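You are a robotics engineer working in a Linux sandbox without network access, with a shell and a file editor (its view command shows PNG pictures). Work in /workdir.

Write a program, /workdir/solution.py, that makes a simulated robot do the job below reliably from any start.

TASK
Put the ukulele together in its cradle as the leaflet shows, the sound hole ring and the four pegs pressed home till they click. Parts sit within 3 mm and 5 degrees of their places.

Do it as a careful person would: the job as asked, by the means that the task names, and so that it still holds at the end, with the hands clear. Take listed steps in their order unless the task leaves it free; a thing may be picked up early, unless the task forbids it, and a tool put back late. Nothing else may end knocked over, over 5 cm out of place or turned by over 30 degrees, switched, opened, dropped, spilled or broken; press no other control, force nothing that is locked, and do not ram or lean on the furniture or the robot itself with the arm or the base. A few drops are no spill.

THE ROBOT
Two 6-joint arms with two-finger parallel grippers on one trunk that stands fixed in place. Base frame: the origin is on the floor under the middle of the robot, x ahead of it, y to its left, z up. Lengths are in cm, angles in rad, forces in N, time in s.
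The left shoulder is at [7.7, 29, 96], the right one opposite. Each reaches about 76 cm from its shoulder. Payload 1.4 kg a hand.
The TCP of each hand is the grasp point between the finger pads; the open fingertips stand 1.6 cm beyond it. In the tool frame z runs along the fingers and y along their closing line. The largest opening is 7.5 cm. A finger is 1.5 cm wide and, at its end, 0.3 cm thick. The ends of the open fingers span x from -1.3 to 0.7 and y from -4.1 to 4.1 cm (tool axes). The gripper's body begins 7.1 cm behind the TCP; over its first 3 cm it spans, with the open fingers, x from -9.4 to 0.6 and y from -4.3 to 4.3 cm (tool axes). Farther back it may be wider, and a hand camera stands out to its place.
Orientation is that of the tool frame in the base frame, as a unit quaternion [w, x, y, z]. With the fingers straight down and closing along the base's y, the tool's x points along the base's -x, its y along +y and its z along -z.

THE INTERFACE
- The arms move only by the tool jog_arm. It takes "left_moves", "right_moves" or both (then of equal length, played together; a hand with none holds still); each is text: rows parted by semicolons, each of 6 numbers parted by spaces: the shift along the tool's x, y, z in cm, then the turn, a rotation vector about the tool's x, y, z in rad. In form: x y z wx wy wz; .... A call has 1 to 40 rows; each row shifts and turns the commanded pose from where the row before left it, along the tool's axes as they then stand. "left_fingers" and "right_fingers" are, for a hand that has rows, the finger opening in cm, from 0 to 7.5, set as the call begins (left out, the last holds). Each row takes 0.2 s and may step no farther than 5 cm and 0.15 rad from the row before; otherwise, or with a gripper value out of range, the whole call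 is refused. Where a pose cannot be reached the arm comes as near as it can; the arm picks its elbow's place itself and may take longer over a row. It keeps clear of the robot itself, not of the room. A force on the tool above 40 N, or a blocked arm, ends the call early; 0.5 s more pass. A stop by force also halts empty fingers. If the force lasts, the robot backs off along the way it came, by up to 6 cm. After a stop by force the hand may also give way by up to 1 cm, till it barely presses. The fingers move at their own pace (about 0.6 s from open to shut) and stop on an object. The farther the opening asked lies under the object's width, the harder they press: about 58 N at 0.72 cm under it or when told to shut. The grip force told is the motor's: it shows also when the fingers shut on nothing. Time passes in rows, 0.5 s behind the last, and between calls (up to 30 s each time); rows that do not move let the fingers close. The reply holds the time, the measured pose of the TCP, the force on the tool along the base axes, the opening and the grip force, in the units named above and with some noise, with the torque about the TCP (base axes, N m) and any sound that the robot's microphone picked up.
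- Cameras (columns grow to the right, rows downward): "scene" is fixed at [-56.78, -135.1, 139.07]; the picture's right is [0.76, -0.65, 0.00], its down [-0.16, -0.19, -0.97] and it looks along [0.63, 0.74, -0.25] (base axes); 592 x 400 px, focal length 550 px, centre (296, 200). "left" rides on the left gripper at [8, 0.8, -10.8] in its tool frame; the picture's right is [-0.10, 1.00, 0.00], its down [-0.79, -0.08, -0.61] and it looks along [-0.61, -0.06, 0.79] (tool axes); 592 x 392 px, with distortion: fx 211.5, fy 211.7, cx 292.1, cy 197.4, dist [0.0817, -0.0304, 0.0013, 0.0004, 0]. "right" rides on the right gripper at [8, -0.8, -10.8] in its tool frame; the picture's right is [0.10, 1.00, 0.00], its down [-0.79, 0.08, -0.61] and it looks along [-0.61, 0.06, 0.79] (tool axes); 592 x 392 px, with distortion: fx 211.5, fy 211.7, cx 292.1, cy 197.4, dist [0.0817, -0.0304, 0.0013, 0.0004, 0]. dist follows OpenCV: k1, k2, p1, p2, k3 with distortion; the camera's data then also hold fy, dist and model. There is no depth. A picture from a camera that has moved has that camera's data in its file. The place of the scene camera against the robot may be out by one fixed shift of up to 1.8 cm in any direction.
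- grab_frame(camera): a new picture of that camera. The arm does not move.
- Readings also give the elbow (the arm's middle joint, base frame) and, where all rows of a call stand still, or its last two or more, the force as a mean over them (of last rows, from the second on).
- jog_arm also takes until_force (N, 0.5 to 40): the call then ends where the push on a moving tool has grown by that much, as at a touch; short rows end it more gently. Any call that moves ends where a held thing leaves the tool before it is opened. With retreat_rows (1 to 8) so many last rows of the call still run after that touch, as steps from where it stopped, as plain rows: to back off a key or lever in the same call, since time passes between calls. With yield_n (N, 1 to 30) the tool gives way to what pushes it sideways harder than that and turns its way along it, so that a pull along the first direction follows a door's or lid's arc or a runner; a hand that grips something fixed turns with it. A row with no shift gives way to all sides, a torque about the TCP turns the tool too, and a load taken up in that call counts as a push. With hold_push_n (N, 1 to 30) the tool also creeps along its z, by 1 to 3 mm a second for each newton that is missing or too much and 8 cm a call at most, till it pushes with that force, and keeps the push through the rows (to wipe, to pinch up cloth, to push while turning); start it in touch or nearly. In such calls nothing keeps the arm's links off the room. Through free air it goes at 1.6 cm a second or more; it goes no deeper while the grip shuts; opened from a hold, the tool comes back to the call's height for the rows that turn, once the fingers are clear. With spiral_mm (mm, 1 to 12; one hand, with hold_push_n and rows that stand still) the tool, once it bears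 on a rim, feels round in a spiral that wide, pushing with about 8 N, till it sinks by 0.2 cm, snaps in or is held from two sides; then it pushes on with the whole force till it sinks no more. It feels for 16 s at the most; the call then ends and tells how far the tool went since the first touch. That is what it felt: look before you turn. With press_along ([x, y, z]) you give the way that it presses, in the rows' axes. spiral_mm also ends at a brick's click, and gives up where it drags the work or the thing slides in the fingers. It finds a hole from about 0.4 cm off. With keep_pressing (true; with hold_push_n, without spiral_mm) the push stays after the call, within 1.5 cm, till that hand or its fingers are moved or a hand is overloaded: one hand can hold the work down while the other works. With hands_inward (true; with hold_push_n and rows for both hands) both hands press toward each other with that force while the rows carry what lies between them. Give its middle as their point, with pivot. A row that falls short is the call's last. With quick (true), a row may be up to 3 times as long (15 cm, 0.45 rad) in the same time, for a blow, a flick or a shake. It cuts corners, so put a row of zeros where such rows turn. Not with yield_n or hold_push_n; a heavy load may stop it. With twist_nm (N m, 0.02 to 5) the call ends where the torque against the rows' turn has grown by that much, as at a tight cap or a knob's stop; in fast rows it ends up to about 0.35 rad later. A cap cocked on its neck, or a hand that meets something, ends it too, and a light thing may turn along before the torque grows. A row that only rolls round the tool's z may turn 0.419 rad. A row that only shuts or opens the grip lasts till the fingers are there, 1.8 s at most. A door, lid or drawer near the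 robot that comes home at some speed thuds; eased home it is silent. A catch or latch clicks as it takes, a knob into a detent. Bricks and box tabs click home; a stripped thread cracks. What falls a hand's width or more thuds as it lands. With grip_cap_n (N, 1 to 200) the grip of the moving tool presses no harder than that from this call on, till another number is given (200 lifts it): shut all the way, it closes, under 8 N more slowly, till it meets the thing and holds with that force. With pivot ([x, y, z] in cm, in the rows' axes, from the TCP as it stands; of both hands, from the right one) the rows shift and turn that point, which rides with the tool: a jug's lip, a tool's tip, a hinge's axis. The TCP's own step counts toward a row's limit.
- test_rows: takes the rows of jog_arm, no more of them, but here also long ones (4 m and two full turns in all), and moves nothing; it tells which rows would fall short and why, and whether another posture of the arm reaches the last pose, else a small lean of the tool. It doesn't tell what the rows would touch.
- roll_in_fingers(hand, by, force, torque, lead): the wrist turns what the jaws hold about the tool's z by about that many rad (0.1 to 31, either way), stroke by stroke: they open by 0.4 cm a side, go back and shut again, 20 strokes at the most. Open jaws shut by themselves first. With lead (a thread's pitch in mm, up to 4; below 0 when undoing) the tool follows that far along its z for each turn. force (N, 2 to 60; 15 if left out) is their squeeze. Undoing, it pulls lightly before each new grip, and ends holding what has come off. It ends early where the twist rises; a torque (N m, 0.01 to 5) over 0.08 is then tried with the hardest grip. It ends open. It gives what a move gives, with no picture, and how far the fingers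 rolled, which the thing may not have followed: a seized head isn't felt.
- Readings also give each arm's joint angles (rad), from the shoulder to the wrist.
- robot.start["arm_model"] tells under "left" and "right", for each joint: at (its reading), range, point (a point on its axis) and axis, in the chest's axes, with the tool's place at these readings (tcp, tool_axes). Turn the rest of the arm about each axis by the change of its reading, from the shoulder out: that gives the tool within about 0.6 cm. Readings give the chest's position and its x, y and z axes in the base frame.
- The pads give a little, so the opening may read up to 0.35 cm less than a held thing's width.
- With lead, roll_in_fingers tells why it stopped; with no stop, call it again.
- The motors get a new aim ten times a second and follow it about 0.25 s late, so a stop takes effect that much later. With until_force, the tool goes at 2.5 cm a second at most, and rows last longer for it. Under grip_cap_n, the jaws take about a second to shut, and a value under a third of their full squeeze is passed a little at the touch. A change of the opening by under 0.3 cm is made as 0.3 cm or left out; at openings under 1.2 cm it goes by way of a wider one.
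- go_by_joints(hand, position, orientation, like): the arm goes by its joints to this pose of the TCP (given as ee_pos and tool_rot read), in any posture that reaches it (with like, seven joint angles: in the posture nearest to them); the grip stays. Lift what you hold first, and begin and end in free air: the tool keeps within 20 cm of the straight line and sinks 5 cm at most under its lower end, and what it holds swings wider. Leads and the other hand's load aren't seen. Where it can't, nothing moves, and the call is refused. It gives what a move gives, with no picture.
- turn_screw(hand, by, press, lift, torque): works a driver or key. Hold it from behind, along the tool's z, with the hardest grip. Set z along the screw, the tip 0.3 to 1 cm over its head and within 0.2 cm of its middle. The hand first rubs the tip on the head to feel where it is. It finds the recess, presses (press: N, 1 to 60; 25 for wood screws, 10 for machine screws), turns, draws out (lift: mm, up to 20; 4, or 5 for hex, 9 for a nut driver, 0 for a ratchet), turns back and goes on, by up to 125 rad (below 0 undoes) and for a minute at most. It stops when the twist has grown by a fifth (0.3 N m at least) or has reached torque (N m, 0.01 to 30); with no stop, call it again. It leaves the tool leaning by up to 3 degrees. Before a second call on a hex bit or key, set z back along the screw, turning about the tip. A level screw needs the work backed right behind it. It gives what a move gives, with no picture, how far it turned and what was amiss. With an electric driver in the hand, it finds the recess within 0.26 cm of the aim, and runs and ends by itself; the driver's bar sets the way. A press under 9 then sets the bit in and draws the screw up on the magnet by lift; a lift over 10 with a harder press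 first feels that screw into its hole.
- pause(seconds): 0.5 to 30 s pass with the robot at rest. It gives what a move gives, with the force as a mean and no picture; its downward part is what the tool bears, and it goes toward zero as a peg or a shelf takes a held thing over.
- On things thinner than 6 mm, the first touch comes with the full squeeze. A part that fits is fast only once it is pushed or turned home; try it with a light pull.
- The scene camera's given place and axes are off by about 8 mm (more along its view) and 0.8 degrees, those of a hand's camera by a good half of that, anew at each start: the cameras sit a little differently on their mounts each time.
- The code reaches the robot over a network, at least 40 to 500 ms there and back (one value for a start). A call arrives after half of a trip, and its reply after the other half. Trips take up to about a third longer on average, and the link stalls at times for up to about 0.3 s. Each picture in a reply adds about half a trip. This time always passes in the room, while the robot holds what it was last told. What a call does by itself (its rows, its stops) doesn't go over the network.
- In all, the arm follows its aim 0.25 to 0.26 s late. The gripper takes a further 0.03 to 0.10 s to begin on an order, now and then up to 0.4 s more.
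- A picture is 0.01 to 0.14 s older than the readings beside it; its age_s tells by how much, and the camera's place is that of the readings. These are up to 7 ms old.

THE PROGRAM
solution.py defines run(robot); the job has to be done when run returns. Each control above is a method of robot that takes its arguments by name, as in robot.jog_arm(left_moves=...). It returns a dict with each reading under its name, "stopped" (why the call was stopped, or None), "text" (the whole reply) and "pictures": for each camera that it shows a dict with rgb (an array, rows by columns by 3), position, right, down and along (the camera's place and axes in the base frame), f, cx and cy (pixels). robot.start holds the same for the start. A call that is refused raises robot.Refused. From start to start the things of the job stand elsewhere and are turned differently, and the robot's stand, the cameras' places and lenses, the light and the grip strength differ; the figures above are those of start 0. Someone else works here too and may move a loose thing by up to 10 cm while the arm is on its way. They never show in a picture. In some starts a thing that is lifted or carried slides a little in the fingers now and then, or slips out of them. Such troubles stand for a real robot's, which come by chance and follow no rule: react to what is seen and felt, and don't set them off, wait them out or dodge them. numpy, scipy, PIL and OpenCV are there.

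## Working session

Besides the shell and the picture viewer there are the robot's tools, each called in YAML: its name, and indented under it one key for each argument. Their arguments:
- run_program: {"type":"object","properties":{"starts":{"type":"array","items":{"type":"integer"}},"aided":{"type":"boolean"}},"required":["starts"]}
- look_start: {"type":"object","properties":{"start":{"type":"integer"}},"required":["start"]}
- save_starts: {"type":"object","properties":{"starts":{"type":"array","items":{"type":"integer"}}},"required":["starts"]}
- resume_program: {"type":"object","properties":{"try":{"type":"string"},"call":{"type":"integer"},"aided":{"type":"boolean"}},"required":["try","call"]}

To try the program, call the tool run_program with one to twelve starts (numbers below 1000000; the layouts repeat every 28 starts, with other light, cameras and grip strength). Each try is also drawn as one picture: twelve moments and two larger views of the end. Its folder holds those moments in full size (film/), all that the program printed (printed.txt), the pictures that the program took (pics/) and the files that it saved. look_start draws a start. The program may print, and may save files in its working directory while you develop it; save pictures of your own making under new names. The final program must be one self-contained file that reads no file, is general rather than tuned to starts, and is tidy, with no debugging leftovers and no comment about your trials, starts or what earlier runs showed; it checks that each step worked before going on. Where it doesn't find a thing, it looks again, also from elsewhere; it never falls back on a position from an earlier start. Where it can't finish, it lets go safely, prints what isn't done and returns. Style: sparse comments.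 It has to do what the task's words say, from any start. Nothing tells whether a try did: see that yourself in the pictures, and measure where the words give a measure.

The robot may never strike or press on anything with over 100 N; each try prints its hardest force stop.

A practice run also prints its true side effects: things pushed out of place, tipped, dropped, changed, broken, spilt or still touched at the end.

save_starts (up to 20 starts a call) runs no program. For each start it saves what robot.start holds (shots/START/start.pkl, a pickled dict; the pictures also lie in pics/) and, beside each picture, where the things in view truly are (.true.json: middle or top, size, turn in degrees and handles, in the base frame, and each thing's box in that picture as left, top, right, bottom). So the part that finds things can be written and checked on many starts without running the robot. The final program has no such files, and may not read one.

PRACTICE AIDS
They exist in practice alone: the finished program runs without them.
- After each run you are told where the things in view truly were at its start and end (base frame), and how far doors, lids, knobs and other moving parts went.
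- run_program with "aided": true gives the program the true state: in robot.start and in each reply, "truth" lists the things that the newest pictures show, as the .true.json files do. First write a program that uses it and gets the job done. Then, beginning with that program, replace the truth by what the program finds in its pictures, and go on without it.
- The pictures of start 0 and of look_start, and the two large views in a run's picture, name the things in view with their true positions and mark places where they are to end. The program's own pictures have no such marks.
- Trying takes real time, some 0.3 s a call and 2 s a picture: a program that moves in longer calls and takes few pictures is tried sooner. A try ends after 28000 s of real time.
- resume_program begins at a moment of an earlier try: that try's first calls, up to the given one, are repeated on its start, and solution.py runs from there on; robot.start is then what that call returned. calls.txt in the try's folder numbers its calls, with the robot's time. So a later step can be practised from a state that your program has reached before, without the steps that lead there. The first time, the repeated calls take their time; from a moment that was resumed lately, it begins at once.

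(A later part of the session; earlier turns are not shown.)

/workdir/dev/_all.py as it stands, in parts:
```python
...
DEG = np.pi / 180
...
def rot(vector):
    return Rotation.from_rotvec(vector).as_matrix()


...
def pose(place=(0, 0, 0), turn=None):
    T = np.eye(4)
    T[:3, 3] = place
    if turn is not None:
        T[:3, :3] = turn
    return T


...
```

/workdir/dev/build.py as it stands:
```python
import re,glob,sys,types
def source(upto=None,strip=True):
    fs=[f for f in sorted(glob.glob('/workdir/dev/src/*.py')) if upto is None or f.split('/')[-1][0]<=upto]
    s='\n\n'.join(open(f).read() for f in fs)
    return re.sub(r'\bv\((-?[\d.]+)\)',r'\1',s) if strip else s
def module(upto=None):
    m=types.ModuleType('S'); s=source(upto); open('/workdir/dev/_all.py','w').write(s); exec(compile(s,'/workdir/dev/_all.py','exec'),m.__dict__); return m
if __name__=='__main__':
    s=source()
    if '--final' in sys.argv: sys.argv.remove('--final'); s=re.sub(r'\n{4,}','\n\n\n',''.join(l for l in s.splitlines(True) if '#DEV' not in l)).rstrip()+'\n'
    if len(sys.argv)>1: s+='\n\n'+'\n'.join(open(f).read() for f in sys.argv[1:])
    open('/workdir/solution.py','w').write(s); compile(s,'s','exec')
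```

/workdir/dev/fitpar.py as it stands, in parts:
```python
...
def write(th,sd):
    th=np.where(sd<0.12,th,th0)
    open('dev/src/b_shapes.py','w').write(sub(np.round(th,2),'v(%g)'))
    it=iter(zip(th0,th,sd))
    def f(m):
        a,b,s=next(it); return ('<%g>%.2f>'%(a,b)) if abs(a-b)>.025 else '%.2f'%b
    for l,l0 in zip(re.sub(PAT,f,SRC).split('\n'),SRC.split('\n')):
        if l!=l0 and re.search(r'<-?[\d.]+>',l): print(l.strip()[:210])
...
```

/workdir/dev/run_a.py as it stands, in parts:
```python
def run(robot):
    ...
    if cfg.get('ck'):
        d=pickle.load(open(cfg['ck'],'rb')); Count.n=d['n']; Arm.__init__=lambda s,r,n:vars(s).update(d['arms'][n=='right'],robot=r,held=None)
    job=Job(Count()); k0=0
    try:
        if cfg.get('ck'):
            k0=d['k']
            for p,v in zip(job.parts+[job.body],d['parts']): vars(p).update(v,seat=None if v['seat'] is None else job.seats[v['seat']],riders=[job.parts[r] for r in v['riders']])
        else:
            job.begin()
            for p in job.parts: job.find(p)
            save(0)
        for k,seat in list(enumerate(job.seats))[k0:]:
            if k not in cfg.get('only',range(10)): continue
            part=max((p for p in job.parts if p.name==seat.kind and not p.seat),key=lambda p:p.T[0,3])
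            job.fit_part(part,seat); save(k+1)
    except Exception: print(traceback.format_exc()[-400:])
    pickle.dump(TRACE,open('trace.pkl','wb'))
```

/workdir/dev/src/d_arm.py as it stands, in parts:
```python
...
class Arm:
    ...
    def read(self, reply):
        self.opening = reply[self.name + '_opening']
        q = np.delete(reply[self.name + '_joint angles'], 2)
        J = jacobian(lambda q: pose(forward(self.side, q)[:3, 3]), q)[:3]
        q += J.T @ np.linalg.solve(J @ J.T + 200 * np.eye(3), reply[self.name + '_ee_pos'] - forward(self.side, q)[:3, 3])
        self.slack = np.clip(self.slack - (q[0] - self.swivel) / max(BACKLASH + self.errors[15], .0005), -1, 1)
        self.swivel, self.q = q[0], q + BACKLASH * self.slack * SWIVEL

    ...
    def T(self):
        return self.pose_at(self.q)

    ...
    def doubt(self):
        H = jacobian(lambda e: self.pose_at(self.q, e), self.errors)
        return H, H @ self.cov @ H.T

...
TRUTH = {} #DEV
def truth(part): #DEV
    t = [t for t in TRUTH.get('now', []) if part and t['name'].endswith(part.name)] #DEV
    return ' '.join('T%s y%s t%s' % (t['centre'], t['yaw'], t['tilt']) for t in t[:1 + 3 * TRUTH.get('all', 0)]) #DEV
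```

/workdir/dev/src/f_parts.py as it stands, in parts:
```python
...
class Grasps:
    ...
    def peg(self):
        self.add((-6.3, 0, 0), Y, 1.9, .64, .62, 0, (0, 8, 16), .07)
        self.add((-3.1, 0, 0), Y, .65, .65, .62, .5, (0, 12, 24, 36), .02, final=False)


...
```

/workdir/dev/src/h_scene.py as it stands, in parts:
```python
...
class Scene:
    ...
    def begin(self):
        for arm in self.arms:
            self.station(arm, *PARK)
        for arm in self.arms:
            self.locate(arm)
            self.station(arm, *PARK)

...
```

run_program:
  starts: [1,4,12,10]
  aided: true

```text
start 1: the program ran to its end; ended at 138 s after 76 calls; force stops 0; side effects: none; picture: runs/024_start1/film.png
truly, at the start (base frame, cm): ukulele neck middle [41.5, -19.2, 77.2], turned -90.0 degrees; ukulele fretboard middle [40.0, 25.0, 76.0], turned -90.0 degrees; ebony string nut middle [54.5, 33.5, 76.2], turned -90.0 degrees; ukulele bridge middle [37.1, 1.3, 75.4], turned 152.0 degrees; bridge saddle middle [62.0, 29.3, 75.4], turned 18.0 degrees; sound hole ring middle [56.0, 39.3, 75.4], turned -36.0 degrees; friction peg middle [51.3, -35.0, 76.5], turned 0.0 degrees; friction peg middle [55.5, -35.0, 76.5], turned 0.0 degrees; friction peg middle [59.7, -35.0, 76.5], turned 0.0 degrees; friction peg middle [63.9, -35.0, 76.5], turned 0.0 degrees; blue patch plug middle [60.5, 43.2, 74.7], turned -90.0 degrees; blue patch plug middle [60.5, 47.4, 74.7], turned -90.0 degrees; red patch plug middle [60.5, 51.6, 74.7], turned -90.0 degrees
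truly, at the end (base frame, cm): ukulele neck middle [57.6, -13.2, 78.7], turned -91.0 degrees; ukulele fretboard middle [40.0, 25.0, 76.0], turned -90.0 degrees; ebony string nut middle [54.5, 33.5, 76.2], turned -90.0 degrees; ukulele bridge middle [37.1, 1.3, 75.4], turned 152.0 degrees; bridge saddle middle [62.0, 29.3, 75.4], turned 18.0 degrees; sound hole ring middle [55.7, 39.1, 75.5], turned -40.0 degrees; ukulele work board middle [51.5, -1.0, 76.9], turned -90.0 degrees; ukulele body middle [57.9, 12.9, 78.0], turned -90.0 degrees; ukulele kit leaflet middle [83.3, -9.4, 87.3], turned -95.0 degrees

start 4: the program ran to its end; ended at 500 s after 253 calls; force stops 0; side effects: uk neck is still touched; picture: runs/024_start4/film.png
truly, at the start (base frame, cm): ukulele neck middle [41.5, -14.2, 77.2], turned -90.0 degrees; ukulele fretboard middle [40.0, 30.0, 76.0], turned -90.0 degrees; ebony string nut middle [54.5, 38.5, 76.2], turned -90.0 degrees; ukulele bridge middle [40.4, 8.3, 75.4], turned -95.0 degrees; bridge saddle middle [70.4, 41.8, 74.5], turned -60.0 degrees; sound hole ring middle [57.8, 43.5, 75.4], turned -87.0 degrees; friction peg middle [51.3, -30.0, 76.5], turned 0.0 degrees; friction peg middle [55.5, -30.0, 76.5], turned 0.0 degrees; friction peg middle [59.7, -30.0, 76.5], turned 0.0 degrees; friction peg middle [63.9, -30.0, 76.5], turned 0.0 degrees; blue patch plug middle [60.5, 48.2, 74.7], turned -90.0 degrees; blue patch plug middle [60.5, 52.4, 74.7], turned -90.0 degrees; yellow patch plug middle [60.5, -44.4, 74.7], turned -90.0 degrees; green patch plug middle [60.5, -48.6, 74.7], turned -90.0 degrees; yellow patch plug middle [60.5, -40.2, 74.7], turned -90.0 degrees; red patch plug middle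 [60.5, 56.6, 74.7], turned -90.0 degrees
truly, at the end (base frame, cm): ukulele neck middle [58.7, -8.7, 79.0], turned -87.0 degrees; ukulele fretboard middle [40.0, 29.9, 76.0], turned -90.0 degrees; ukulele bridge middle [40.4, 8.2, 75.4], turned -95.0 degrees; sound hole ring middle [57.8, 43.4, 75.4], turned -87.0 degrees; friction peg middle [51.3, -30.0, 76.5], turned 0.0 degrees; friction peg middle [55.5, -30.0, 76.5], turned 0.0 degrees; friction peg middle [59.7, -30.0, 76.5], turned 0.0 degrees; friction peg middle [63.9, -30.0, 76.5], turned 0.0 degrees; ukulele work board middle [51.5, 3.9, 76.9], turned -90.0 degrees; ukulele body middle [57.7, 17.5, 79.6], turned -88.0 degrees; ukulele kit leaflet middle [83.2, 8.3, 87.3], turned -89.0 degrees; yellow patch plug middle [60.5, -40.2, 74.7], turned -90.0 degrees
Traceback (most recent call last):
  File "solution.py", line 1634, in run
    job.fit_part(part,seat); save(k+1)
    ~~~~~~~~~~~~^^^^^^^^^^^
  File "solution.py", line 1590, in fit_part
    self.look(arm, part)
    ~~~~~~~~~^^^^^^^^^^^
  File "solution.py", line 1338, in look
    raise Trouble('a picture does not match the scene')
<run_path>.Trouble: a picture does not match the scene

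start 12: the program ran to its end; ended at 180 s after 81 calls; force stops 0; side effects: none; picture: runs/024_start12/film.png
truly, at the start (base frame, cm): ukulele neck middle [41.5, -29.2, 77.2], turned -90.0 degrees; ukulele fretboard middle [40.0, 15.0, 76.0], turned -90.0 degrees; ebony string nut middle [54.5, 23.5, 76.2], turned -90.0 degrees; ukulele bridge middle [52.6, -17.1, 75.4], turned -99.0 degrees; bridge saddle middle [63.0, 26.3, 75.4], turned -54.0 degrees; sound hole ring middle [47.0, 23.5, 75.4], turned -90.0 degrees; friction peg middle [51.3, -45.0, 76.5], turned 0.0 degrees; friction peg middle [55.5, -45.0, 76.5], turned 0.0 degrees; friction peg middle [59.7, -45.0, 76.5], turned 0.0 degrees; friction peg middle [63.9, -45.0, 76.5], turned 0.0 degrees; ukulele work board middle [51.5, -11.0, 76.9], turned -90.0 degrees; red patch plug middle [60.5, 41.6, 74.7], turned -90.0 degrees; blue patch plug middle [60.5, 37.4, 74.7], turned -90.0 degrees; red patch plug middle [60.5, 45.8, 74.7], turned -90.0 degrees; blue patch plug middle [60.5, 33.2, 74.7], turned -90.0 degrees; ukulele body middle [58.0, 3.0, 78.0], turned -90.0 degrees
truly, at the end (base frame, cm): ukulele neck middle [57.8, -23.1, 78.7], turned -90.0 degrees; ukulele fretboard middle [40.0, 15.0, 76.0], turned -90.0 degrees; ukulele bridge middle [52.6, -17.1, 75.4], turned -99.0 degrees; bridge saddle middle [63.0, 26.3, 75.4], turned -54.0 degrees; sound hole ring middle [47.0, 23.5, 75.4], turned -90.0 degrees; friction peg middle [51.3, -45.0, 76.5], turned 0.0 degrees; friction peg middle [55.5, -45.0, 76.5], turned 0.0 degrees; friction peg middle [59.7, -45.0, 76.5], turned 0.0 degrees; friction peg middle [63.9, -45.0, 76.5], turned 0.0 degrees; ukulele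 work board middle [51.5, -11.0, 76.9], turned -90.0 degrees; ukulele body middle [58.0, 3.0, 78.0], turned -91.0 degrees; ukulele kit leaflet middle [83.2, -14.3, 87.3], turned -87.0 degrees; patch chart middle [54.9, -17.3, 55.8], turned -90.0 degrees; yellow patch plug middle [60.5, -55.2, 74.7], turned -90.0 degrees

start 10: the program ran to its end; ended at 157 s after 66 calls; force stops 0; side effects: uk neck is still touched; picture: runs/024_start10/film.png
truly, at the start (base frame, cm): ukulele neck middle [46.5, -19.2, 77.2], turned -90.0 degrees; ukulele fretboard middle [45.0, 25.0, 76.0], turned -90.0 degrees; ebony string nut middle [59.5, 33.5, 76.2], turned -90.0 degrees; ukulele bridge middle [43.9, 5.3, 75.4], turned 67.0 degrees; bridge saddle middle [67.0, 33.5, 76.2], turned -90.0 degrees; sound hole ring middle [52.8, 36.9, 75.4], turned 7.0 degrees; friction peg middle [56.3, -35.0, 76.5], turned 0.0 degrees; friction peg middle [60.5, -35.0, 76.5], turned 0.0 degrees; friction peg middle [64.7, -35.0, 76.5], turned 0.0 degrees; friction peg middle [68.9, -35.0, 76.5], turned 0.0 degrees
truly, at the end (base frame, cm): ukulele neck middle [61.2, -13.9, 80.4], turned -88.0 degrees; ukulele fretboard middle [45.0, 25.0, 76.0], turned -90.0 degrees; ebony string nut middle [59.5, 33.5, 76.2], turned -90.0 degrees; ukulele bridge middle [43.9, 5.3, 75.4], turned 67.0 degrees; bridge saddle middle [67.0, 33.5, 76.2], turned -90.0 degrees; sound hole ring middle [52.8, 36.9, 75.4], turned 7.0 degrees; friction peg middle [56.3, -35.0, 76.5], turned 0.0 degrees; friction peg middle [60.5, -35.0, 76.5], turned 0.0 degrees; friction peg middle [64.7, -35.0, 76.5], turned 0.0 degrees; friction peg middle [68.9, -35.0, 76.5], turned 0.0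 degrees; ukulele work board middle [56.5, -1.0, 76.9], turned -90.0 degrees; ukulele body middle [63.0, 13.0, 78.0], turned -90.0 degrees; ukulele kit leaflet middle [88.7, 0.9, 87.3], turned -85.0 degrees; yellow patch plug middle [65.5, -45.2, 74.7], turned -90.0 degrees
solution.py", line 693, in drive
    self.send(commands, opening, rest)
    ~~~~~~~~~^^^^^^^^^^^^^^^^^^^^^^^^^
  File "solution.py", line 683, in send
    raise Trouble('the %s arm was stopped: %s' % (self.name, reply['stopped'] or 'out of reach'))
<run_path>.Trouble: the right arm was stopped: stopped in row 3 (right hand): the held thing left the tool; the commanded pose is now the measured one
```

```bash
cd /workdir; for r in 024_start1 024_start12 024_start10; do echo == $r; sed 's/  */ /g' runs/$r/log.txt | grep -v '^ snap\|^find' | cut -c1-170 | awk '/ROUTE/,0' | grep -v '^ adv' | head -48; done
```

```text
== 024_start1
ROUTE neck 1.71 right lean/tilt [37.50 0.00] [ 0.00 -2.65 0.36] True
travel right (np.int64(4), 0, 3) [-16.50 -23.83 8.80]
look right 0.81 617 [-0.36 0.13 -0.04 0.25 -0.63 0.29] body 0.68 114 neck 0.96 128 bridge 1.00 135
look right 0.85 598 [-0.06 0.05 -0.05 0.42 0.00 0.27] body 0.74 107 neck 0.86 121 bridge 1.00 151
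gripped neck 4.27 4.26 [ 0.29 0.32 -0.15 -1.25 0.32 -1.23]
look right 0.85 426 [ 0.03 -0.03 -0.00 0.16 -0.05 0.16] body 0.69 76 neck 0.76 104 bridge 1.00 152
travel right (np.int64(4), 3, 3) [ 0.10 -14.69 11.86]
look right 0.77 281 [-0.11 -0.26 0.38 0.23 -0.34 -0.22] body 0.84 157 neck 0.88 39
look right 0.85 455 [-0.03 0.01 0.14 -0.08 0.32 0.11] body 0.77 175 neck 0.85 40 bridge 0.99 155
 press 0 2.80 [0.07 0.05 0.00] [-0.02 -0.09 -0.30] [ 0.10 -0.30 -0.50] T[57.6, -13.2, 81.7] y-91.0 t0
 press 0 2.09 [0.05 0.04 0.00] [ 0.00 -0.17 -0.30] [-0.80 0.00 -0.60] T[57.6, -13.2, 80.9] y-91.0 t0
 press 0 1.41 [0.02 0.03 0.00] [ 0.01 -0.18 -0.29] [-1.20 -1.10 -0.30] T[57.6, -13.2, 80.3] y-91.0 t0
 press 0 0.72 [0.01 0.03 0.00] [ 0.01 -0.19 -0.30] [-0.10 0.50 0.10] T[57.6, -13.2, 79.6] y-91.0 t0
 press 0 0.03 [0.03 0.03 0.00] [ 0.01 -0.15 -0.40] [-0.40 -0.60 -0.30] T[57.6, -13.2, 78.9] y-91.0 t0
 press 0.11 -0.28 [0.08 0.05 0.00] [ 0.06 -0.27 -0.39] [-0.20 -0.30 3.70] T[57.6, -13.2, 78.6] y-91.0 t0
insert neck 0 -0.28 [0.00 0.00 0.00] [-0.09 -0.05 0.28 -0.10 -0.05 0.28]
look right 0.83 509 [ 0.15 0.01 -0.12 -0.10 -0.25 0.00] body 0.76 184 neck 0.63 54 bridge 0.96 184
 refit neck 0.88 1.01 0.25
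HELD [ 0.13 0.04 -0.11 -2.35 -0.22 -1.45] T[57.6, -13.2, 78.7] y-91.0 t0
look right 0.82 544 [-0.04 0.01 0.03 0.02 -0.04 0.21] body 0.70 164 neck 0.78 86 bridge 0.98 166
RELEASED neck [0.63 0.53] [ 0.19 -0.23 0.50 -0.31 0.11 -0.41] False
PLACED neck [0.63 0.53] [ 0.19 -0.23 0.50 -0.31 0.11 -0.41] False T[57.6, -13.2, 78.7] y-91.0 t0
CHECKPOINT 1 call 76 pics 12 t 192 backlash [3.53 3.38]
== 024_start12
ROUTE neck 0.70 right lean/tilt [30.00 0.00] [ 0.00 -2.62 0.40] True
travel right (np.int64(4), 0, 0) [-16.44 -23.31 9.32]
look right 0.85 634 [-0.19 -0.06 -0.00 0.38 -0.60 0.53] body 0.67 100 neck 0.96 134 bridge 0.91 158
look right 0.85 606 [ 0.08 0.00 -0.10 0.05 -0.27 -0.03] body 0.73 94 neck 0.91 130 bridge 0.88 161
gripped neck 4.27 4.22 [-0.01 -0.02 0.04 -0.11 -0.06 0.24]
look right 0.82 487 [-0.05 -0.00 0.10 -0.04 0.09 0.15] body 0.77 108 neck 0.75 117 bridge 0.84 166
travel right (np.int64(4), 0, 3) [ 0.15 -14.56 11.51]
look right 0.86 298 [-0.06 -0.10 0.09 0.17 0.09 -0.12] body 0.90 162 neck 0.67 67 bridge 1.00 6
 refit neck 0.67 0.96 0.35
look right 0.86 282 [ 0.03 -0.04 0.01 -0.09 0.01 0.08] body 0.90 148 neck 0.64 66 bridge 1.00 3
 refit neck 0.64 0.97 0.35
 press 0.65 3.50 [0.16 0.12 0.00] [ 0.40 -0.29 -0.32] [ 0.50 0.30 -1.20] T[57.7, -23.2, 82.4] y-91.0 t1
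 press 0.39 2.92 [0.10 0.08 0.00] [ 0.27 -0.13 -0.49] [-4.00 0.80 -0.90] T[57.6, -23.2, 81.8] y-91.0 t1
 press 0.80 2.80 [0.11 0.16 0.00] [ 0.57 -0.25 -0.37] [-2.50 -0.70 1.30] T[57.6, -23.2, 81.7] y-91.0 t1
 press 1.20 2.67 [0.08 0.14 0.00] [ 0.49 -0.12 -0.32] [-4.00 -0.30 -0.30] T[57.6, -23.2, 81.5] y-91.0 t1
 press 1.62 2.55 [0.11 0.14 0.00] [ 0.50 -0.13 -0.33] [-2.00 0.30 2.40] T[57.6, -23.2, 81.5] y-91.0 t1
 press 1.88 2.34 [0.08 0.12 0.00] [ 0.37 -0.07 -0.13] [-4.00 -0.90 1.10] T[57.7, -23.2, 81.3] y-91.0 t1
 press 2.31 2.22 [0.08 0.12 0.00] [ 0.36 -0.04 -0.13] [-2.30 -0.10 0.80] T[57.7, -23.2, 81.2] y-91.0 t1
 press 2.72 2.10 [0.08 0.12 0.00] [ 0.34 0.06 -0.04] [-2.40 0.50 1.10] T[57.7, -23.2, 81.1] y-91.0 t2
 press 0.34 0.09 [ 0.00 -0.22 -0.00] [-1.48 -0.61 0.02] [-2.90 0.70 -1.50] T[57.7, -23.3, 79.4] y-91.0 t2
 press 0.76 -0.03 [0.09 0.07 0.00] [-0.49 -0.71 0.12] [-1.50 -0.80 0.20] T[57.8, -23.1, 79.1] y-91.0 t1
 press 1.04 -0.24 [0.06 0.15 0.00] [-0.21 -0.61 0.19] [-4.10 -1.00 1.10] T[57.7, -23.1, 78.8] y-91.0 t1
insert neck 0 -0.24 [0.00 0.00 0.00] [-0.09 -0.14 0.24 -0.08 -0.14 0.25]
look right 0.87 236 [-0.04 0.02 0.02 0.05 0.11 -0.06] body 0.92 137 neck 0.67 67 bridge 1.00 10
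 refit neck 0.93 0.95 0.35
HELD [ 0.12 0.24 0.26 0.16 -2.04 -0.94] T[57.8, -23.1, 78.8] y-90.0 t1
look right 0.90 415 [-0.01 -0.03 0.01 -0.05 -0.09 0.03] body 0.84 129 neck 0.95 87 bridge 1.00 72
RELEASED neck [0.51 1.93] [ 0.16 0.19 0.70 1.42 -1.24 0.38] False
PLACED neck [0.51 1.93] [ 0.16 0.19 0.70 1.42 -1.24 0.38] False T[57.8, -23.1, 78.7] y-90.0 t0
CHECKPOINT 1 call 81 pics 18 t 211 backlash [2.30 3.24]
== 024_start10
ROUTE neck 2.59 right lean/tilt [20.93 21.00] [ 0.00 -4.22 -0.36] True
travel left (np.int64(4), 0, 0) [-41.43 29.33 24.33]
travel right (np.int64(4), 0, 0) [-18.22 -24.13 8.46]
look right 0.88 416 [-0.15 0.16 0.08 -0.07 -0.50 -0.16] body 0.90 82 neck 0.91 158 nut 0.00 2
look right 0.89 435 [-0.01 0.07 0.07 0.08 -0.07 -0.09] body 0.88 96 neck 0.91 153 nut 0.19 14
 refit nut 0.40 -0.32 0.18
gripped neck 4.17 4.03 [-0.11 0.01 0.06 -0.08 -0.26 0.32]
look right 0.91 288 [-0.08 -0.03 0.06 0.20 0.02 0.12] body 0.92 99 neck 0.89 135 nut 0.39 25
 refit nut 0.39 -0.21 0.29
travel right (np.int64(4), 3, 0) [ 0.20 -16.26 10.78]
look right 0.77 212 [ 0.02 -0.16 -0.02 0.67 0.22 -0.13] body 0.78 124 neck 0.73 98 bridge 0.96 36
look right 0.79 200 [ 0.04 0.04 -0.02 -0.16 -0.06 -0.20] body 0.76 117 neck 0.78 97 bridge 0.99 33
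 press 0.46 3.53 [0.50 0.21 0.00] [ 0.83 -1.18 -0.32] [ 3.10 -0.40 -0.20] T[63.2, -12.7, 80.4] y-89.0 t10
 press 0.78 3.43 [0.43 0.22 0.00] [ 0.89 -1.13 -0.26] [ 0.60 0.10 -0.50] T[63.2, -12.7, 80.3] y-89.0 t10
 press 1.10 3.34 [0.35 0.20 0.00] [ 0.78 -1.03 -0.12] [-4.90 -1.30 0.80] T[63.2, -12.7, 80.3] y-89.0 t10
 press 1.51 3.33 [0.36 0.20 0.00] [ 0.78 -1.04 -0.12] [-3.60 -1.00 0.50] T[63.2, -12.7, 80.3] y-89.0 t10
 press 1.90 3.31 [0.38 0.19 0.00] [ 0.73 -1.07 -0.15] [-0.10 0.30 1.40] T[63.2, -12.7, 80.3] y-89.0 t10
 press 2.26 3.24 [0.38 0.15 0.00] [ 0.57 -0.91 -0.21] [-3.40 -1.70 1.70] T[63.2, -12.7, 80.3] y-89.0 t10
 press 2.64 3.21 [0.42 0.17 0.00] [ 0.61 -0.97 -0.19] [ 1.80 -0.50 2.80] T[63.3, -12.7, 80.2] y-89.0 t11
 press 2.93 3.08 [0.35 0.14 0.00] [ 0.54 -1.01 -0.10] [-3.30 -1.50 1.80] T[63.3, -12.8, 79.9] y-89.0 t12
 press 3.11 2.86 [ 0.57 -0.04 0.00] [-0.09 -1.25 -0.56] [ 2.40 -0.70 1.40] T[63.6, -12.9, 79.4] y-88.0 t14
 press 3.49 2.82 [0.55 0.03 0.00] [ 0.36 -1.27 -0.51] [-4.00 -1.20 2.10] T[63.5, -12.9, 79.5] y-88.0 t15
 press 3.79 2.71 [ 0.67 -0.06 0.00] [-0.02 -1.03 -0.83] [-3.20 -1.90 3.40] T[63.5, -13.0, 79.5] y-88.0 t16
 press 4.03 2.54 [ 0.80 -0.17 0.00] [-0.25 -1.24 -1.22] [-2.60 -1.10 2.90] T[63.4, -13.1, 79.5] y-89.0 t19
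 ! stopped in row 3 (right hand): the held thing left the tool; the commanded pose is now the measured one
```

```bash
cd /workdir; sed 's/  */ /g' runs/024_start4/log.txt | grep -v '^ snap\|^find' | cut -c1-170 | awk '/ROUTE/,0' | awk '{ if ($1=="adv") {last=$0} else { if (last!="") print last; last=""; print } }' | head -110
```

```text
ROUTE neck 1.54 left lean/tilt [-29.02 14.00] [-0.05 -2.43 -0.13] True
travel left (np.int64(4), 0, 0) [-17.65 -17.40 8.49]
look left 0.87 400 [ 0.23 0.48 0.35 -0.31 1.35 0.55] neck 0.85 160
look left 0.81 415 [ 0.04 0.03 -0.06 0.03 0.10 0.02] neck 0.72 166
 adv 0.03 0.39 [-0.01 0.02 -0.02] [ 0.12 -0.06 0.13]
gripped neck 4.31 4.33 [ 0.06 -0.01 -0.11 0.20 0.05 -0.37]
look left 0.87 234 [ 0.09 -0.14 0.08 0.09 0.01 0.14] neck 0.72 155
travel left (np.int64(4), 0, 3) [ 0.02 -14.37 11.10]
look left 0.90 271 [-0.24 0.02 0.20 0.22 -0.40 -0.61] body 0.91 135 neck 0.77 149 bridge 0.97 15
look left 0.92 280 [ 0.01 -0.06 -0.03 -0.04 -0.16 -0.02] body 0.98 136 neck 0.72 144 bridge 1.00 22
 adv -0.02 0.25 [-0.11 -0.08 0.00 -0.10 -0.08 -0.00] [ 0.12 -0.14 0.16]
 press 0.70 3.43 [-0.09 -0.08 0.00] [-0.11 -0.00 -0.23] [ 0.80 -0.60 0.40] T[58.6, -7.7, 79.3] y-87.0 t14
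 press 1.26 3.36 [-0.10 -0.14 0.00] [-0.27 0.01 -0.31] [ 1.40 -0.50 -0.20] T[58.6, -7.7, 79.3] y-87.0 t14
 press 1.92 3.33 [-0.11 -0.14 0.00] [-0.22 0.04 -0.30] [-1.60 1.30 0.00] T[58.6, -7.7, 79.3] y-87.0 t14
 press 2.58 3.31 [-0.12 -0.15 0.00] [-0.24 0.08 -0.32] [ 0.90 -0.20 1.10] T[58.6, -7.7, 79.3] y-87.0 t14
 press 3.14 3.23 [-0.00 -0.16 0.00] [-0.21 -0.30 -0.58] [-3.60 1.50 0.10] T[58.6, -7.9, 79.2] y-87.0 t14
 press 3.76 3.19 [-0.06 -0.30 0.00] [-0.64 -0.07 -0.60] [0.50 0.10 3.60] T[58.6, -7.9, 79.2] y-87.0 t14
 press 4.32 3.11 [-0.04 -0.30 0.00] [-0.69 -0.18 -0.48] [-1.00 0.90 2.20] T[58.6, -8.0, 79.2] y-87.0 t14
 press 4.95 3.08 [-0.03 -0.32 0.00] [-0.77 -0.26 -0.49] [-0.80 -1.20 3.90] T[58.6, -8.0, 79.2] y-87.0 t15
 press 5.57 3.03 [-0.06 -0.40 0.00] [-0.98 -0.16 -0.61] [-2.90 0.30 4.10] T[58.6, -8.1, 79.1] y-87.0 t15
 press 6.28 3.05 [-0.06 -0.45 0.00] [-1.16 -0.16 -0.63] [-0.10 -0.40 4.50] T[58.6, -8.1, 79.1] y-87.0 t15
 press 6.89 3.00 [-0.08 -0.45 0.00] [-1.20 -0.16 -0.53] [-2.10 -0.30 4.90] T[58.6, -8.2, 79.1] y-87.0 t15
 press 7.54 2.98 [-0.09 -0.48 0.00] [-1.18 0.12 -0.58] [-1.70 0.10 5.40] T[58.6, -8.2, 79.1] y-87.0 t15
 press 8.13 2.92 [-0.14 -0.57 0.00] [-1.39 0.42 -0.62] [-4.20 0.80 5.60] T[58.6, -8.2, 79.1] y-87.0 t15
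 press 8.67 2.83 [-0.16 -0.54 0.00] [-1.43 0.23 -0.54] [-0.70 0.20 6.80] T[58.6, -8.2, 79.1] y-87.0 t14
 press 9.29 2.79 [-0.18 -0.56 0.00] [-1.56 0.09 -0.63] [-2.80 1.10 6.30] T[58.6, -8.2, 79.1] y-87.0 t15
 press 9.75 2.66 [-0.20 -0.62 0.00] [-1.67 0.33 -0.68] [-2.60 1.00 6.50] T[58.6, -8.3, 79.1] y-87.0 t14
 press 10.29 2.57 [-0.20 -0.55 0.00] [-1.49 0.27 -0.58] [-1.90 -0.10 6.80] T[58.5, -8.3, 79.1] y-87.0 t14
 press 10.79 2.46 [-0.20 -0.53 0.00] [-1.36 0.45 -0.56] [-1.90 0.20 8.30] T[58.5, -8.3, 79.0] y-88.0 t13
 press 11.31 2.36 [-0.21 -0.49 0.00] [-1.20 0.57 -0.51] [-1.90 1.50 8.70] T[58.5, -8.3, 79.0] y-88.0 t13
 press 11.79 2.23 [-0.28 -0.62 0.00] [-1.66 0.58 -0.78] [0.10 0.60 9.70] T[58.4, -8.3, 79.0] y-88.0 t13
 press 12.35 2.15 [-0.29 -0.64 0.00] [-1.56 0.97 -0.74] [ 1.00 0.40 10.90] T[58.4, -8.3, 79.0] y-88.0 t12
insert neck 0 2.16 [0.00 0.00 0.00] [ 0.33 0.70 -2.18 0.31 0.70 -2.14]
 adv -0.04 0.15 [-0.01 -0.34 0.01 0.00 -0.34 -0.01] [ 0.44 -0.62 0.26]
 press 0.49 3.29 [-0.02 -0.39 0.00] [-0.45 0.26 -0.76] [-2.50 0.60 -1.70] T[58.4, -8.0, 79.5] y-88.0 t13
 press 0.68 3.00 [-0.11 -0.42 0.00] [-0.42 0.41 -0.95] [-0.30 -0.80 -1.50] T[58.2, -8.1, 79.2] y-89.0 t14
 press 1.14 2.86 [-0.08 -0.44 0.00] [-0.46 0.36 -0.95] [ 2.10 0.20 -0.20] T[58.3, -8.1, 79.1] y-89.0 t13
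 press 1.51 2.67 [-0.09 -0.46 0.00] [-0.54 0.39 -0.76] [-2.50 0.10 -0.40] T[58.3, -8.2, 79.0] y-89.0 t13
 press 2.15 2.64 [-0.11 -0.44 0.00] [-0.51 0.43 -0.76] [-1.70 -0.40 1.90] T[58.3, -8.2, 79.0] y-89.0 t13
 press 2.85 2.64 [-0.10 -0.47 0.00] [-0.51 0.47 -0.77] [ 4.20 -1.40 2.90] T[58.3, -8.2, 79.0] y-89.0 t13
 press 3.41 2.56 [-0.10 -0.44 0.00] [-0.47 0.40 -0.64] [-4.40 1.00 0.20] T[58.3, -8.2, 79.0] y-89.0 t13
 press 4.05 2.52 [-0.11 -0.52 0.00] [-0.76 0.29 -0.74] [-2.70 0.40 2.20] T[58.4, -8.2, 79.0] y-88.0 t13
 press 4.67 2.48 [-0.13 -0.60 0.00] [-1.09 0.59 -0.72] [-0.80 0.60 3.50] T[58.4, -8.2, 79.0] y-88.0 t13
 press 5.37 2.48 [-0.08 -0.52 0.00] [-0.87 0.47 -0.59] [ 0.40 -1.10 3.80] T[58.4, -8.2, 79.0] y-88.0 t13
 press 5.95 2.42 [-0.08 -0.52 0.00] [-0.92 0.37 -0.59] [-2.30 0.90 3.10] T[58.5, -8.2, 79.0] y-88.0 t13
 press 6.61 2.40 [-0.11 -0.54 0.00] [-0.90 0.63 -0.53] [-0.30 -1.10 3.50] T[58.5, -8.2, 79.0] y-88.0 t13
 press 7.19 2.33 [-0.13 -0.57 0.00] [-0.99 0.73 -0.52] [-1.40 -0.30 4.00] T[58.5, -8.2, 79.0] y-88.0 t12
 press 7.80 2.28 [-0.13 -0.54 0.00] [-1.00 0.59 -0.38] [ 0.60 -0.90 7.00] T[58.5, -8.2, 79.0] y-88.0 t12
 press 8.39 2.22 [-0.16 -0.59 0.00] [-1.32 0.89 -0.38] [-2.30 0.00 5.60] T[58.5, -8.2, 79.0] y-88.0 t12
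 press 9.03 2.18 [-0.17 -0.56 0.00] [-1.30 0.78 -0.36] [-1.10 -0.60 5.90] T[58.6, -8.2, 79.0] y-88.0 t12
 press 9.65 2.14 [-0.16 -0.54 0.00] [-1.23 0.84 -0.22] [0.00 0.20 6.30] T[58.5, -8.2, 79.0] y-88.0 t12
 press 10.26 2.08 [-0.18 -0.58 0.00] [-1.29 1.38 -0.25] [-0.30 0.30 7.40] T[58.5, -8.2, 79.0] y-88.0 t12
 press 10.82 2.00 [-0.17 -0.58 0.00] [-1.66 1.13 -0.29] [-1.20 1.30 8.50] T[58.5, -8.2, 79.0] y-88.0 t12
 press 11.45 1.96 [-0.18 -0.56 0.00] [-1.58 1.30 -0.16] [-0.70 -0.40 8.90] T[58.5, -8.2, 79.0] y-88.0 t11
 press 12.02 1.89 [-0.19 -0.62 0.00] [-1.95 1.38 -0.28] [ 0.70 -0.80 11.60] T[58.5, -8.2, 79.0] y-88.0 t11
insert neck 1 1.89 [ 0.01 0.00 -0.00] [ 0.24 0.69 -1.91 0.24 0.69 -1.86]
 adv 0.04 0.30 [ 0.03 -0.09 0.00 0.02 -0.09 -0.00] [ 0.07 -0.12 -0.20]
 press 0.73 3.51 [ 0.01 -0.08 -0.00] [-0.29 0.18 0.11] [-3.80 -0.60 -0.40] T[58.4, -8.0, 79.9] y-88.0 t13
 press 1.13 3.34 [-0.00 -0.09 0.00] [-0.32 0.25 0.07] [-0.40 -2.20 0.40] T[58.4, -8.0, 79.6] y-88.0 t14
 press 1.67 3.24 [-0.02 -0.11 0.00] [-0.32 0.27 0.06] [-3.10 -1.20 -0.60] T[58.4, -8.0, 79.5] y-88.0 t14
 press 2.04 3.06 [-0.04 -0.16 0.00] [-0.43 0.30 -0.01] [-3.80 -1.70 0.50] T[58.4, -8.1, 79.4] y-88.0 t14
 press 2.37 2.85 [-0.02 -0.23 0.00] [-0.41 0.40 0.03] [-5.20 0.70 1.50] T[58.4, -8.1, 79.1] y-88.0 t14
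 press 3.00 2.81 [-0.00 -0.24 0.00] [-0.41 0.40 0.03] [-3.20 -1.30 2.40] T[58.4, -8.1, 79.1] y-88.0 t14
 press 3.16 2.50 [ 0.19 -0.25 -0.00] [-0.28 0.30 0.35] [-1.40 -1.60 0.90] T[58.7, -8.2, 79.1] y-88.0 t13
 press 3.59 2.35 [ 0.24 -0.32 -0.00] [-0.46 0.23 0.28] [-4.20 -0.20 2.10] T[58.8, -8.1, 79.1] y-88.0 t12
 press 4.27 2.34 [ 0.24 -0.31 -0.00] [-0.61 -0.11 0.28] [-3.70 -1.10 2.30] T[58.8, -8.1, 79.1] y-88.0 t12
 press 4.89 2.30 [ 0.25 -0.33 -0.00] [-0.45 0.30 0.27] [-5.00 -0.20 3.50] T[58.8, -8.1, 79.1] y-88.0 t12
 press 5.47 2.24 [ 0.24 -0.38 -0.00] [-0.80 0.29 0.18] [-5.40 -0.60 3.70] T[58.8, -8.1, 79.1] y-88.0 t12
 press 6.12 2.22 [ 0.23 -0.38 -0.00] [-0.71 0.47 0.17] [-4.80 -1.10 4.80] T[58.8, -8.1, 79.1] y-88.0 t12
 press 6.72 2.16 [ 0.24 -0.33 -0.00] [-0.57 0.38 0.14] [-3.90 -0.40 5.40] T[58.8, -8.1, 79.0] y-88.0 t12
 press 7.37 2.13 [ 0.23 -0.33 -0.00] [-0.67 0.30 0.24] [-3.10 -1.00 5.10] T[58.7, -8.1, 79.0] y-88.0 t12
 press 7.90 2.04 [ 0.20 -0.39 -0.00] [-0.93 0.54 0.11] [-4.70 -0.20 5.60] T[58.7, -8.1, 79.0] y-88.0 t12
 press 8.53 2.01 [ 0.23 -0.32 -0.00] [-0.67 0.72 0.38] [-5.30 -0.30 6.70] T[58.7, -8.1, 79.0] y-88.0 t12
 press 9.10 1.93 [ 0.23 -0.38 -0.00] [-0.79 0.83 0.31] [-6.70 0.70 7.70] T[58.7, -8.1, 79.0] y-88.0 t11
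 press 9.74 1.90 [ 0.21 -0.42 -0.00] [-0.98 0.75 0.35] [-3.20 -1.10 8.70] T[58.7, -8.1, 79.0] y-88.0 t11
 press 10.26 1.80 [ 0.20 -0.41 -0.00] [-1.28 0.96 0.29] [-3.10 -0.30 8.00] T[58.7, -8.1, 79.0] y-88.0 t11
 press 10.84 1.73 [ 0.20 -0.42 -0.00] [-1.33 0.97 0.39] [-4.10 -0.70 9.10] T[58.7, -8.1, 79.0] y-88.0 t11
 press 11.36 1.63 [ 0.22 -0.42 -0.00] [-1.37 0.89 0.40] [-5.10 0.00 10.20] T[58.7, -8.1, 79.0] y-89.0 t11
 press 11.98 1.59 [ 0.22 -0.39 -0.00] [-1.14 1.23 0.50] [-1.80 -1.10 10.10] T[58.7, -8.1, 79.0] y-89.0 t10
 press 12.50 1.48 [ 0.23 -0.41 -0.00] [-1.51 1.14 0.54] [-0.20 -1.40 12.00] T[58.7, -8.1, 79.0] y-89.0 t10
insert neck 2 1.49 [-0.02 0.05 0.00] [-0.20 0.46 -1.50 -0.18 0.46 -1.47]
look left 0.48 266 [ 1.42 0.76 0.20 2.08 -1.62 -1.42] body 0.31 149 neck 0.55 141 bridge 0.10 43
 refit neck 0.63 1.13 0.99
 refit bridge 0.99 1.54 0.10
 adv 0.80 1.00 [ 0.03 0.41 -0.01 0.02 0.41 0.01] [-0.24 0.53 -0.42]
insert neck 3 4.25 [ 0.01 0.04 -0.00] [-0.05 -0.45 -4.24 -0.03 -0.45 -4.26]
 adv -0.01 1.00 [-0.07 -0.29 0.00 -0.06 -0.29 -0.00] [ 0.31 -0.29 0.38]
 press 0.78 3.46 [-0.09 -0.28 0.00] [-0.61 -0.35 -0.46] [-0.80 5.60 -3.10] T[57.7, -8.6, 81.2] y-89.0 t10
 press 0.92 3.13 [-0.08 -0.28 0.00] [-0.77 -0.74 -0.47] [ 0.30 5.10 -1.00] T[57.8, -8.8, 80.7] y-88.0 t11
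 press 1.50 3.05 [-0.05 -0.30 0.00] [-0.85 -0.82 -0.38] [3.50 4.20 1.20] T[57.8, -8.8, 80.6] y-88.0 t12
 press 2.20 3.03 [-0.07 -0.30 0.00] [-0.79 -0.81 -0.48] [1.50 5.30 0.20] T[57.8, -8.8, 80.6] y-88.0 t12
 press 2.65 2.87 [-0.09 -0.41 0.00] [-0.83 -0.88 -0.59] [-2.00 5.90 1.60] T[57.8, -8.9, 80.3] y-88.0 t13
 press 2.43 2.35 [-0.11 -0.82 0.00] [-1.26 -0.65 -1.41] [1.30 4.80 0.20] T[57.9, -9.1, 79.1] y-87.0 t17
 press 3.09 2.31 [-0.13 -0.83 0.00] [-1.27 -0.63 -1.33] [3.20 3.00 2.00] T[57.9, -9.1, 79.0] y-87.0 t17
 press 3.58 2.18 [-0.18 -0.89 0.00] [-1.53 -0.58 -1.29] [2.50 5.20 1.50] T[58.0, -9.1, 79.0] y-87.0 t18
 press 4.07 2.05 [-0.22 -0.98 0.00] [-1.88 -0.58 -1.32] [3.30 2.80 2.70] T[58.1, -9.2, 79.0] y-86.0 t18
 press 4.68 1.98 [-0.24 -1.06 0.00] [-1.80 -0.56 -1.29] [3.20 3.20 2.90] T[58.1, -9.3, 79.0] y-86.0 t18
 press 5.29 1.91 [-0.25 -1.14 0.00] [-1.98 -0.42 -1.40] [-0.30 4.20 2.90] T[58.1, -9.4, 79.0] y-87.0 t18
 press 5.90 1.85 [-0.24 -1.15 0.00] [-2.10 -0.62 -1.41] [0.10 5.10 3.70] T[58.1, -9.4, 78.9] y-86.0 t18
 press 6.48 1.76 [-0.30 -1.27 0.00] [-2.10 -0.57 -1.39] [-0.20 5.10 3.60] T[58.1, -9.5, 78.9] y-86.0 t18
 press 7.03 1.66 [-0.29 -1.31 0.00] [-1.97 -0.15 -1.33] [0.20 4.70 4.10] T[58.0, -9.6, 78.9] y-87.0 t18
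 press 7.59 1.57 [-0.29 -1.37 0.00] [-2.27 -0.45 -1.41] [-0.10 4.00 5.70] T[58.0, -9.6, 78.9] y-87.0 t18
 press 8.14 1.47 [-0.28 -1.42 0.00] [-2.18 -0.48 -1.44] [1.50 3.90 5.20] T[58.0, -9.7, 78.8] y-87.0 t18
 press 8.73 1.39 [-0.28 -1.45 0.00] [-2.08 -0.41 -1.62] [2.00 3.20 5.20] T[58.0, -9.7, 78.8] y-87.0 t18
 press 9.28 1.29 [-0.27 -1.53 0.00] [-2.30 -0.39 -1.71] [4.50 2.40 7.20] T[58.0, -9.8, 78.8] y-87.0 t18
 press 9.84 1.20 [-0.32 -1.61 0.00] [-2.60 -0.40 -1.78] [3.10 3.00 6.60] T[58.0, -9.9, 78.8] y-87.0 t18
 press 10.33 1.07 [-0.31 -1.61 0.00] [-2.62 -0.47 -1.84] [-0.10 4.00 7.70] T[58.0, -9.9, 78.8] y-87.0 t18
 press 10.89 0.98 [-0.31 -1.63 0.00] [-2.33 -0.64 -1.92] [3.30 3.40 6.80] T[57.9, -10.0, 78.8] y-88.0 t18
 press 11.43 0.87 [-0.35 -1.71 0.00] [-2.56 -0.47 -2.05] [0.70 4.50 9.20] T[57.9, -10.0, 78.7] y-88.0 t18
 press 11.95 0.76 [-0.33 -1.68 0.00] [-2.45 -0.63 -2.10] [2.10 3.10 7.80] T[57.9, -10.1, 78.7] y-88.0 t18
```

```bash
cd /workdir/dev
python - <<'E'
def sub(f,a,b,n=1):
    s=open(f).read(); assert a in s,(f,a); open(f,'w').write(s.replace(a,b,n))
sub('run_a.py',"        else:\n            job.begin()","            exec(cfg.get('code',''),globals(),locals())\n        else:\n            job.begin()")
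sub('src/d_arm.py',"""    t = [t for t in TRUTH.get('now', []) if part and t['name'].endswith(part.name)] #DEV
    return ' '.join('T%s y%s t%s' % (t['centre'], t['yaw'], t['tilt']) for t in t[:1 + 3 * TRUTH.get('all', 0)]) #DEV""",
"""    t = sorted([t for t in TRUTH.get('now', []) if part and t['name'].endswith(part.name)], key=lambda t: -t['centre'][2])[:1] + [t for t in TRUTH.get('now', []) if t['name'].endswith(TRUTH.get('also', ('?',)))] #DEV
    return ' '.join('T%s y%s t%s' % (t['centre'], t['yaw'], t['tilt']) for t in t) #DEV""")
E
cat > cfg.txt <<'E'
{1:dict(only=[6],ck='/workdir/runs/024_start1/ck1.pkl',code="TRUTH['also']=('neck','work board'); n=job.parts[0]; n.T=job.seats[0].T@pose(turn=rot(-1*DEG*Z)); n.cov=n.doubt(.1,.5)"),
12:dict(only=[8],ck='/workdir/runs/024_start12/ck1.pkl',code="TRUTH['also']=('neck','work board'); n=job.parts[0]; n.T=job.seats[0].T; n.cov=n.doubt(.1,.5)")}
E
python build.py run_a.py; tail -2 ../runs/024_start1/calls.txt ../runs/024_start12/calls.txt
```

```text
tail: option used in invalid context -- 2
```

resume_program:
  try: "024_start1"
  call: 76
  aided: true

```text
start 1: the program ran to its end; ended at 168 s after 22 calls; force stops 0; side effects: none; picture: runs/025_start1/film.png
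truly, at the start (base frame, cm): ukulele neck middle [41.5, -19.2, 77.2], turned -90.0 degrees; ukulele fretboard middle [40.0, 25.0, 76.0], turned -90.0 degrees; ebony string nut middle [54.5, 33.5, 76.2], turned -90.0 degrees; ukulele bridge middle [37.1, 1.3, 75.4], turned 152.0 degrees; bridge saddle middle [62.0, 29.3, 75.4], turned 18.0 degrees; sound hole ring middle [56.0, 39.3, 75.4], turned -36.0 degrees; friction peg middle [51.3, -35.0, 76.5], turned 0.0 degrees; friction peg middle [55.5, -35.0, 76.5], turned 0.0 degrees; friction peg middle [59.7, -35.0, 76.5], turned 0.0 degrees; friction peg middle [63.9, -35.0, 76.5], turned 0.0 degrees; blue patch plug middle [60.5, 43.2, 74.7], turned -90.0 degrees; blue patch plug middle [60.5, 47.4, 74.7], turned -90.0 degrees; red patch plug middle [60.5, 51.6, 74.7], turned -90.0 degrees
truly, at the end (base frame, cm): ukulele neck middle [57.6, -13.2, 78.7], turned -91.0 degrees; ukulele fretboard middle [40.0, 25.0, 76.0], turned -90.0 degrees; ebony string nut middle [54.5, 33.5, 76.2], turned -90.0 degrees; ukulele bridge middle [37.1, 1.3, 75.4], turned 152.0 degrees; bridge saddle middle [62.0, 29.3, 75.4], turned 18.0 degrees; sound hole ring middle [55.7, 39.1, 75.5], turned -40.0 degrees; friction peg middle [51.3, -35.0, 76.5], turned 0.0 degrees; friction peg middle [55.4, -35.0, 76.5], turned 0.0 degrees; friction peg middle [59.6, -35.0, 76.5], turned 0.0 degrees; friction peg middle [64.5, -34.8, 76.5], turned 23.0 degrees; yellow patch plug middle [60.5, -45.2, 74.7], turned -90.0 degrees; yellow patch plug middle [60.5, -49.4, 74.7], turned -90.0 degrees; yellow pedal lead middle [71.4, -47.3, 74.3]; green pedal lead middle [71.4, -55.7, 74.3]; ukulele kit leaflet middle [83.3, -9.4, 87.3],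 turned -95.0 degrees; ukulele work board middle [51.5, -1.0, 76.9], turned -90.0 degrees
Traceback (most recent call last):
  File "solution.py", line 1635, in run
    job.fit_part(part,seat); save(k+1)
    ~~~~~~~~~~~~^^^^^^^^^^^
  File "solution.py", line 1584, in fit_part
    self.pick(arm, part, route.grasp)
    ~~~~~~~~~^^^^^^^^^^^^^^^^^^^^^^^^
  File "solution.py", line 1487, in pick
    raise Trouble('the %s was missed' % part.name)
<run_path>.Trouble: the peg was missed
```

```bash
cd /workdir; sed 's/  */ /g' runs/025_start1/log.txt | cut -c1-170; ls runs/025_start1
```

```text
ROUTE peg 1.44 right lean/tilt [ -7.21 -16.00] [-6.51 0.27 0.95] True
travel right (np.int64(4), 3, 6) [ 4.16 -51.54 7.80]
look right 0.84 478 [-0.34 -0.37 -0.00 0.28 -0.34 -0.07] neck 0.00 0 peg 0.98 76 peg 0.89 70 peg 0.91 49 peg 0.91 62
 snap 1
look right 0.84 466 [-0.14 -0.00 -0.06 0.35 0.16 -0.06] neck 0.00 0 peg 0.95 76 peg 0.95 71 peg 0.92 43 peg 0.95 68
 snap 2
 adv 1.70 0 [0.02 0.03 0.01] [-0.01 0.04 0.10]
 adv 1.70 0.45 [0.37 0.03 0.11] [ 0.67 0.01 -0.28]
 adv 1.25 0.90 [ 0.13 -0.09 0.03] [0.26 0.20 0.29]
 adv 0.71 0.45 [-0.09 0.00 -0.03] [-0.21 -0.11 -0.21]
 adv 0.28 0.45 [-0.06 0.03 -0.01] [-0.02 -0.02 0.31]
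 adv 0.08 0.28 [-0.06 0.03 -0.01] [ 0.02 -0.12 0.02]
 adv -0.13 0.15 [ 0.09 -0.05 0.02] [-0.05 -0.02 -0.15]
gripped peg 2.00 0.00 [-0.00 -0.61 -0.76 0.62 0.17 -0.19]
calls.txt
film
film.png
log.txt
o001.jpg
o002.jpg
pics
printed.txt
solution.py
trace.pkl
```

```bash
cd /workdir/dev; sed -i "s/self.add((-6.3, 0, 0), Y, 1.9, .64, .62, 0, (0, 8, 16), .07)/self.add((-6.3, 0, 0), Y, 1.9, .64, .62)/" src/f_parts.py; sed -i "s/key=lambda p:p.T\[0,3\])/key=lambda p:-p.T[0,3])/" run_a.py; python build.py run_a.py
```

```text
(no output)
```

resume_program:
  try: "024_start1"
  call: 76
  aided: true

```text
start 1: the program ran to its end; ended at 233 s after 83 calls; force stops 0; side effects: none; picture: runs/026_start1/film.png
truly, at the start (base frame, cm): ukulele neck middle [41.5, -19.2, 77.2], turned -90.0 degrees; ukulele fretboard middle [40.0, 25.0, 76.0], turned -90.0 degrees; ebony string nut middle [54.5, 33.5, 76.2], turned -90.0 degrees; ukulele bridge middle [37.1, 1.3, 75.4], turned 152.0 degrees; bridge saddle middle [62.0, 29.3, 75.4], turned 18.0 degrees; sound hole ring middle [56.0, 39.3, 75.4], turned -36.0 degrees; friction peg middle [51.3, -35.0, 76.5], turned 0.0 degrees; friction peg middle [55.5, -35.0, 76.5], turned 0.0 degrees; friction peg middle [59.7, -35.0, 76.5], turned 0.0 degrees; friction peg middle [63.9, -35.0, 76.5], turned 0.0 degrees; blue patch plug middle [60.5, 43.2, 74.7], turned -90.0 degrees; blue patch plug middle [60.5, 47.4, 74.7], turned -90.0 degrees; red patch plug middle [60.5, 51.6, 74.7], turned -90.0 degrees
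truly, at the end (base frame, cm): ukulele neck middle [60.3, -13.0, 79.6], turned -85.0 degrees; ukulele fretboard middle [40.2, 24.8, 76.0], turned -89.0 degrees; ukulele bridge middle [37.6, 1.1, 75.4], turned 152.0 degrees; bridge saddle middle [62.2, 29.3, 75.4], turned 19.0 degrees; sound hole ring middle [55.8, 39.0, 75.5], turned -40.0 degrees; friction peg middle [55.0, -20.3, 75.5], turned -88.0 degrees; friction peg middle [56.3, -35.0, 76.5], turned -1.0 degrees; friction peg middle [60.5, -34.9, 76.5], turned -2.0 degrees; friction peg middle [64.7, -34.9, 76.5], turned -2.0 degrees; ukulele work board middle [52.1, -1.1, 76.9], turned -89.0 degrees; yellow patch plug middle [60.5, -45.2, 74.7], turned -90.0 degrees; ukulele kit leaflet middle [83.3, -9.4, 87.3], turned -95.0 degrees; yellow patch plug middle [60.5, -49.4, 74.7], turned -90.0 degrees; yellow pedal lead middle [71.4, -47.3, 74.3]; ukulele body middle [58.3, 13.1, 78.8], turned -86.0 degrees; green patch plug middle [60.5, -53.6, 74.7], turned -90.0 degrees
```

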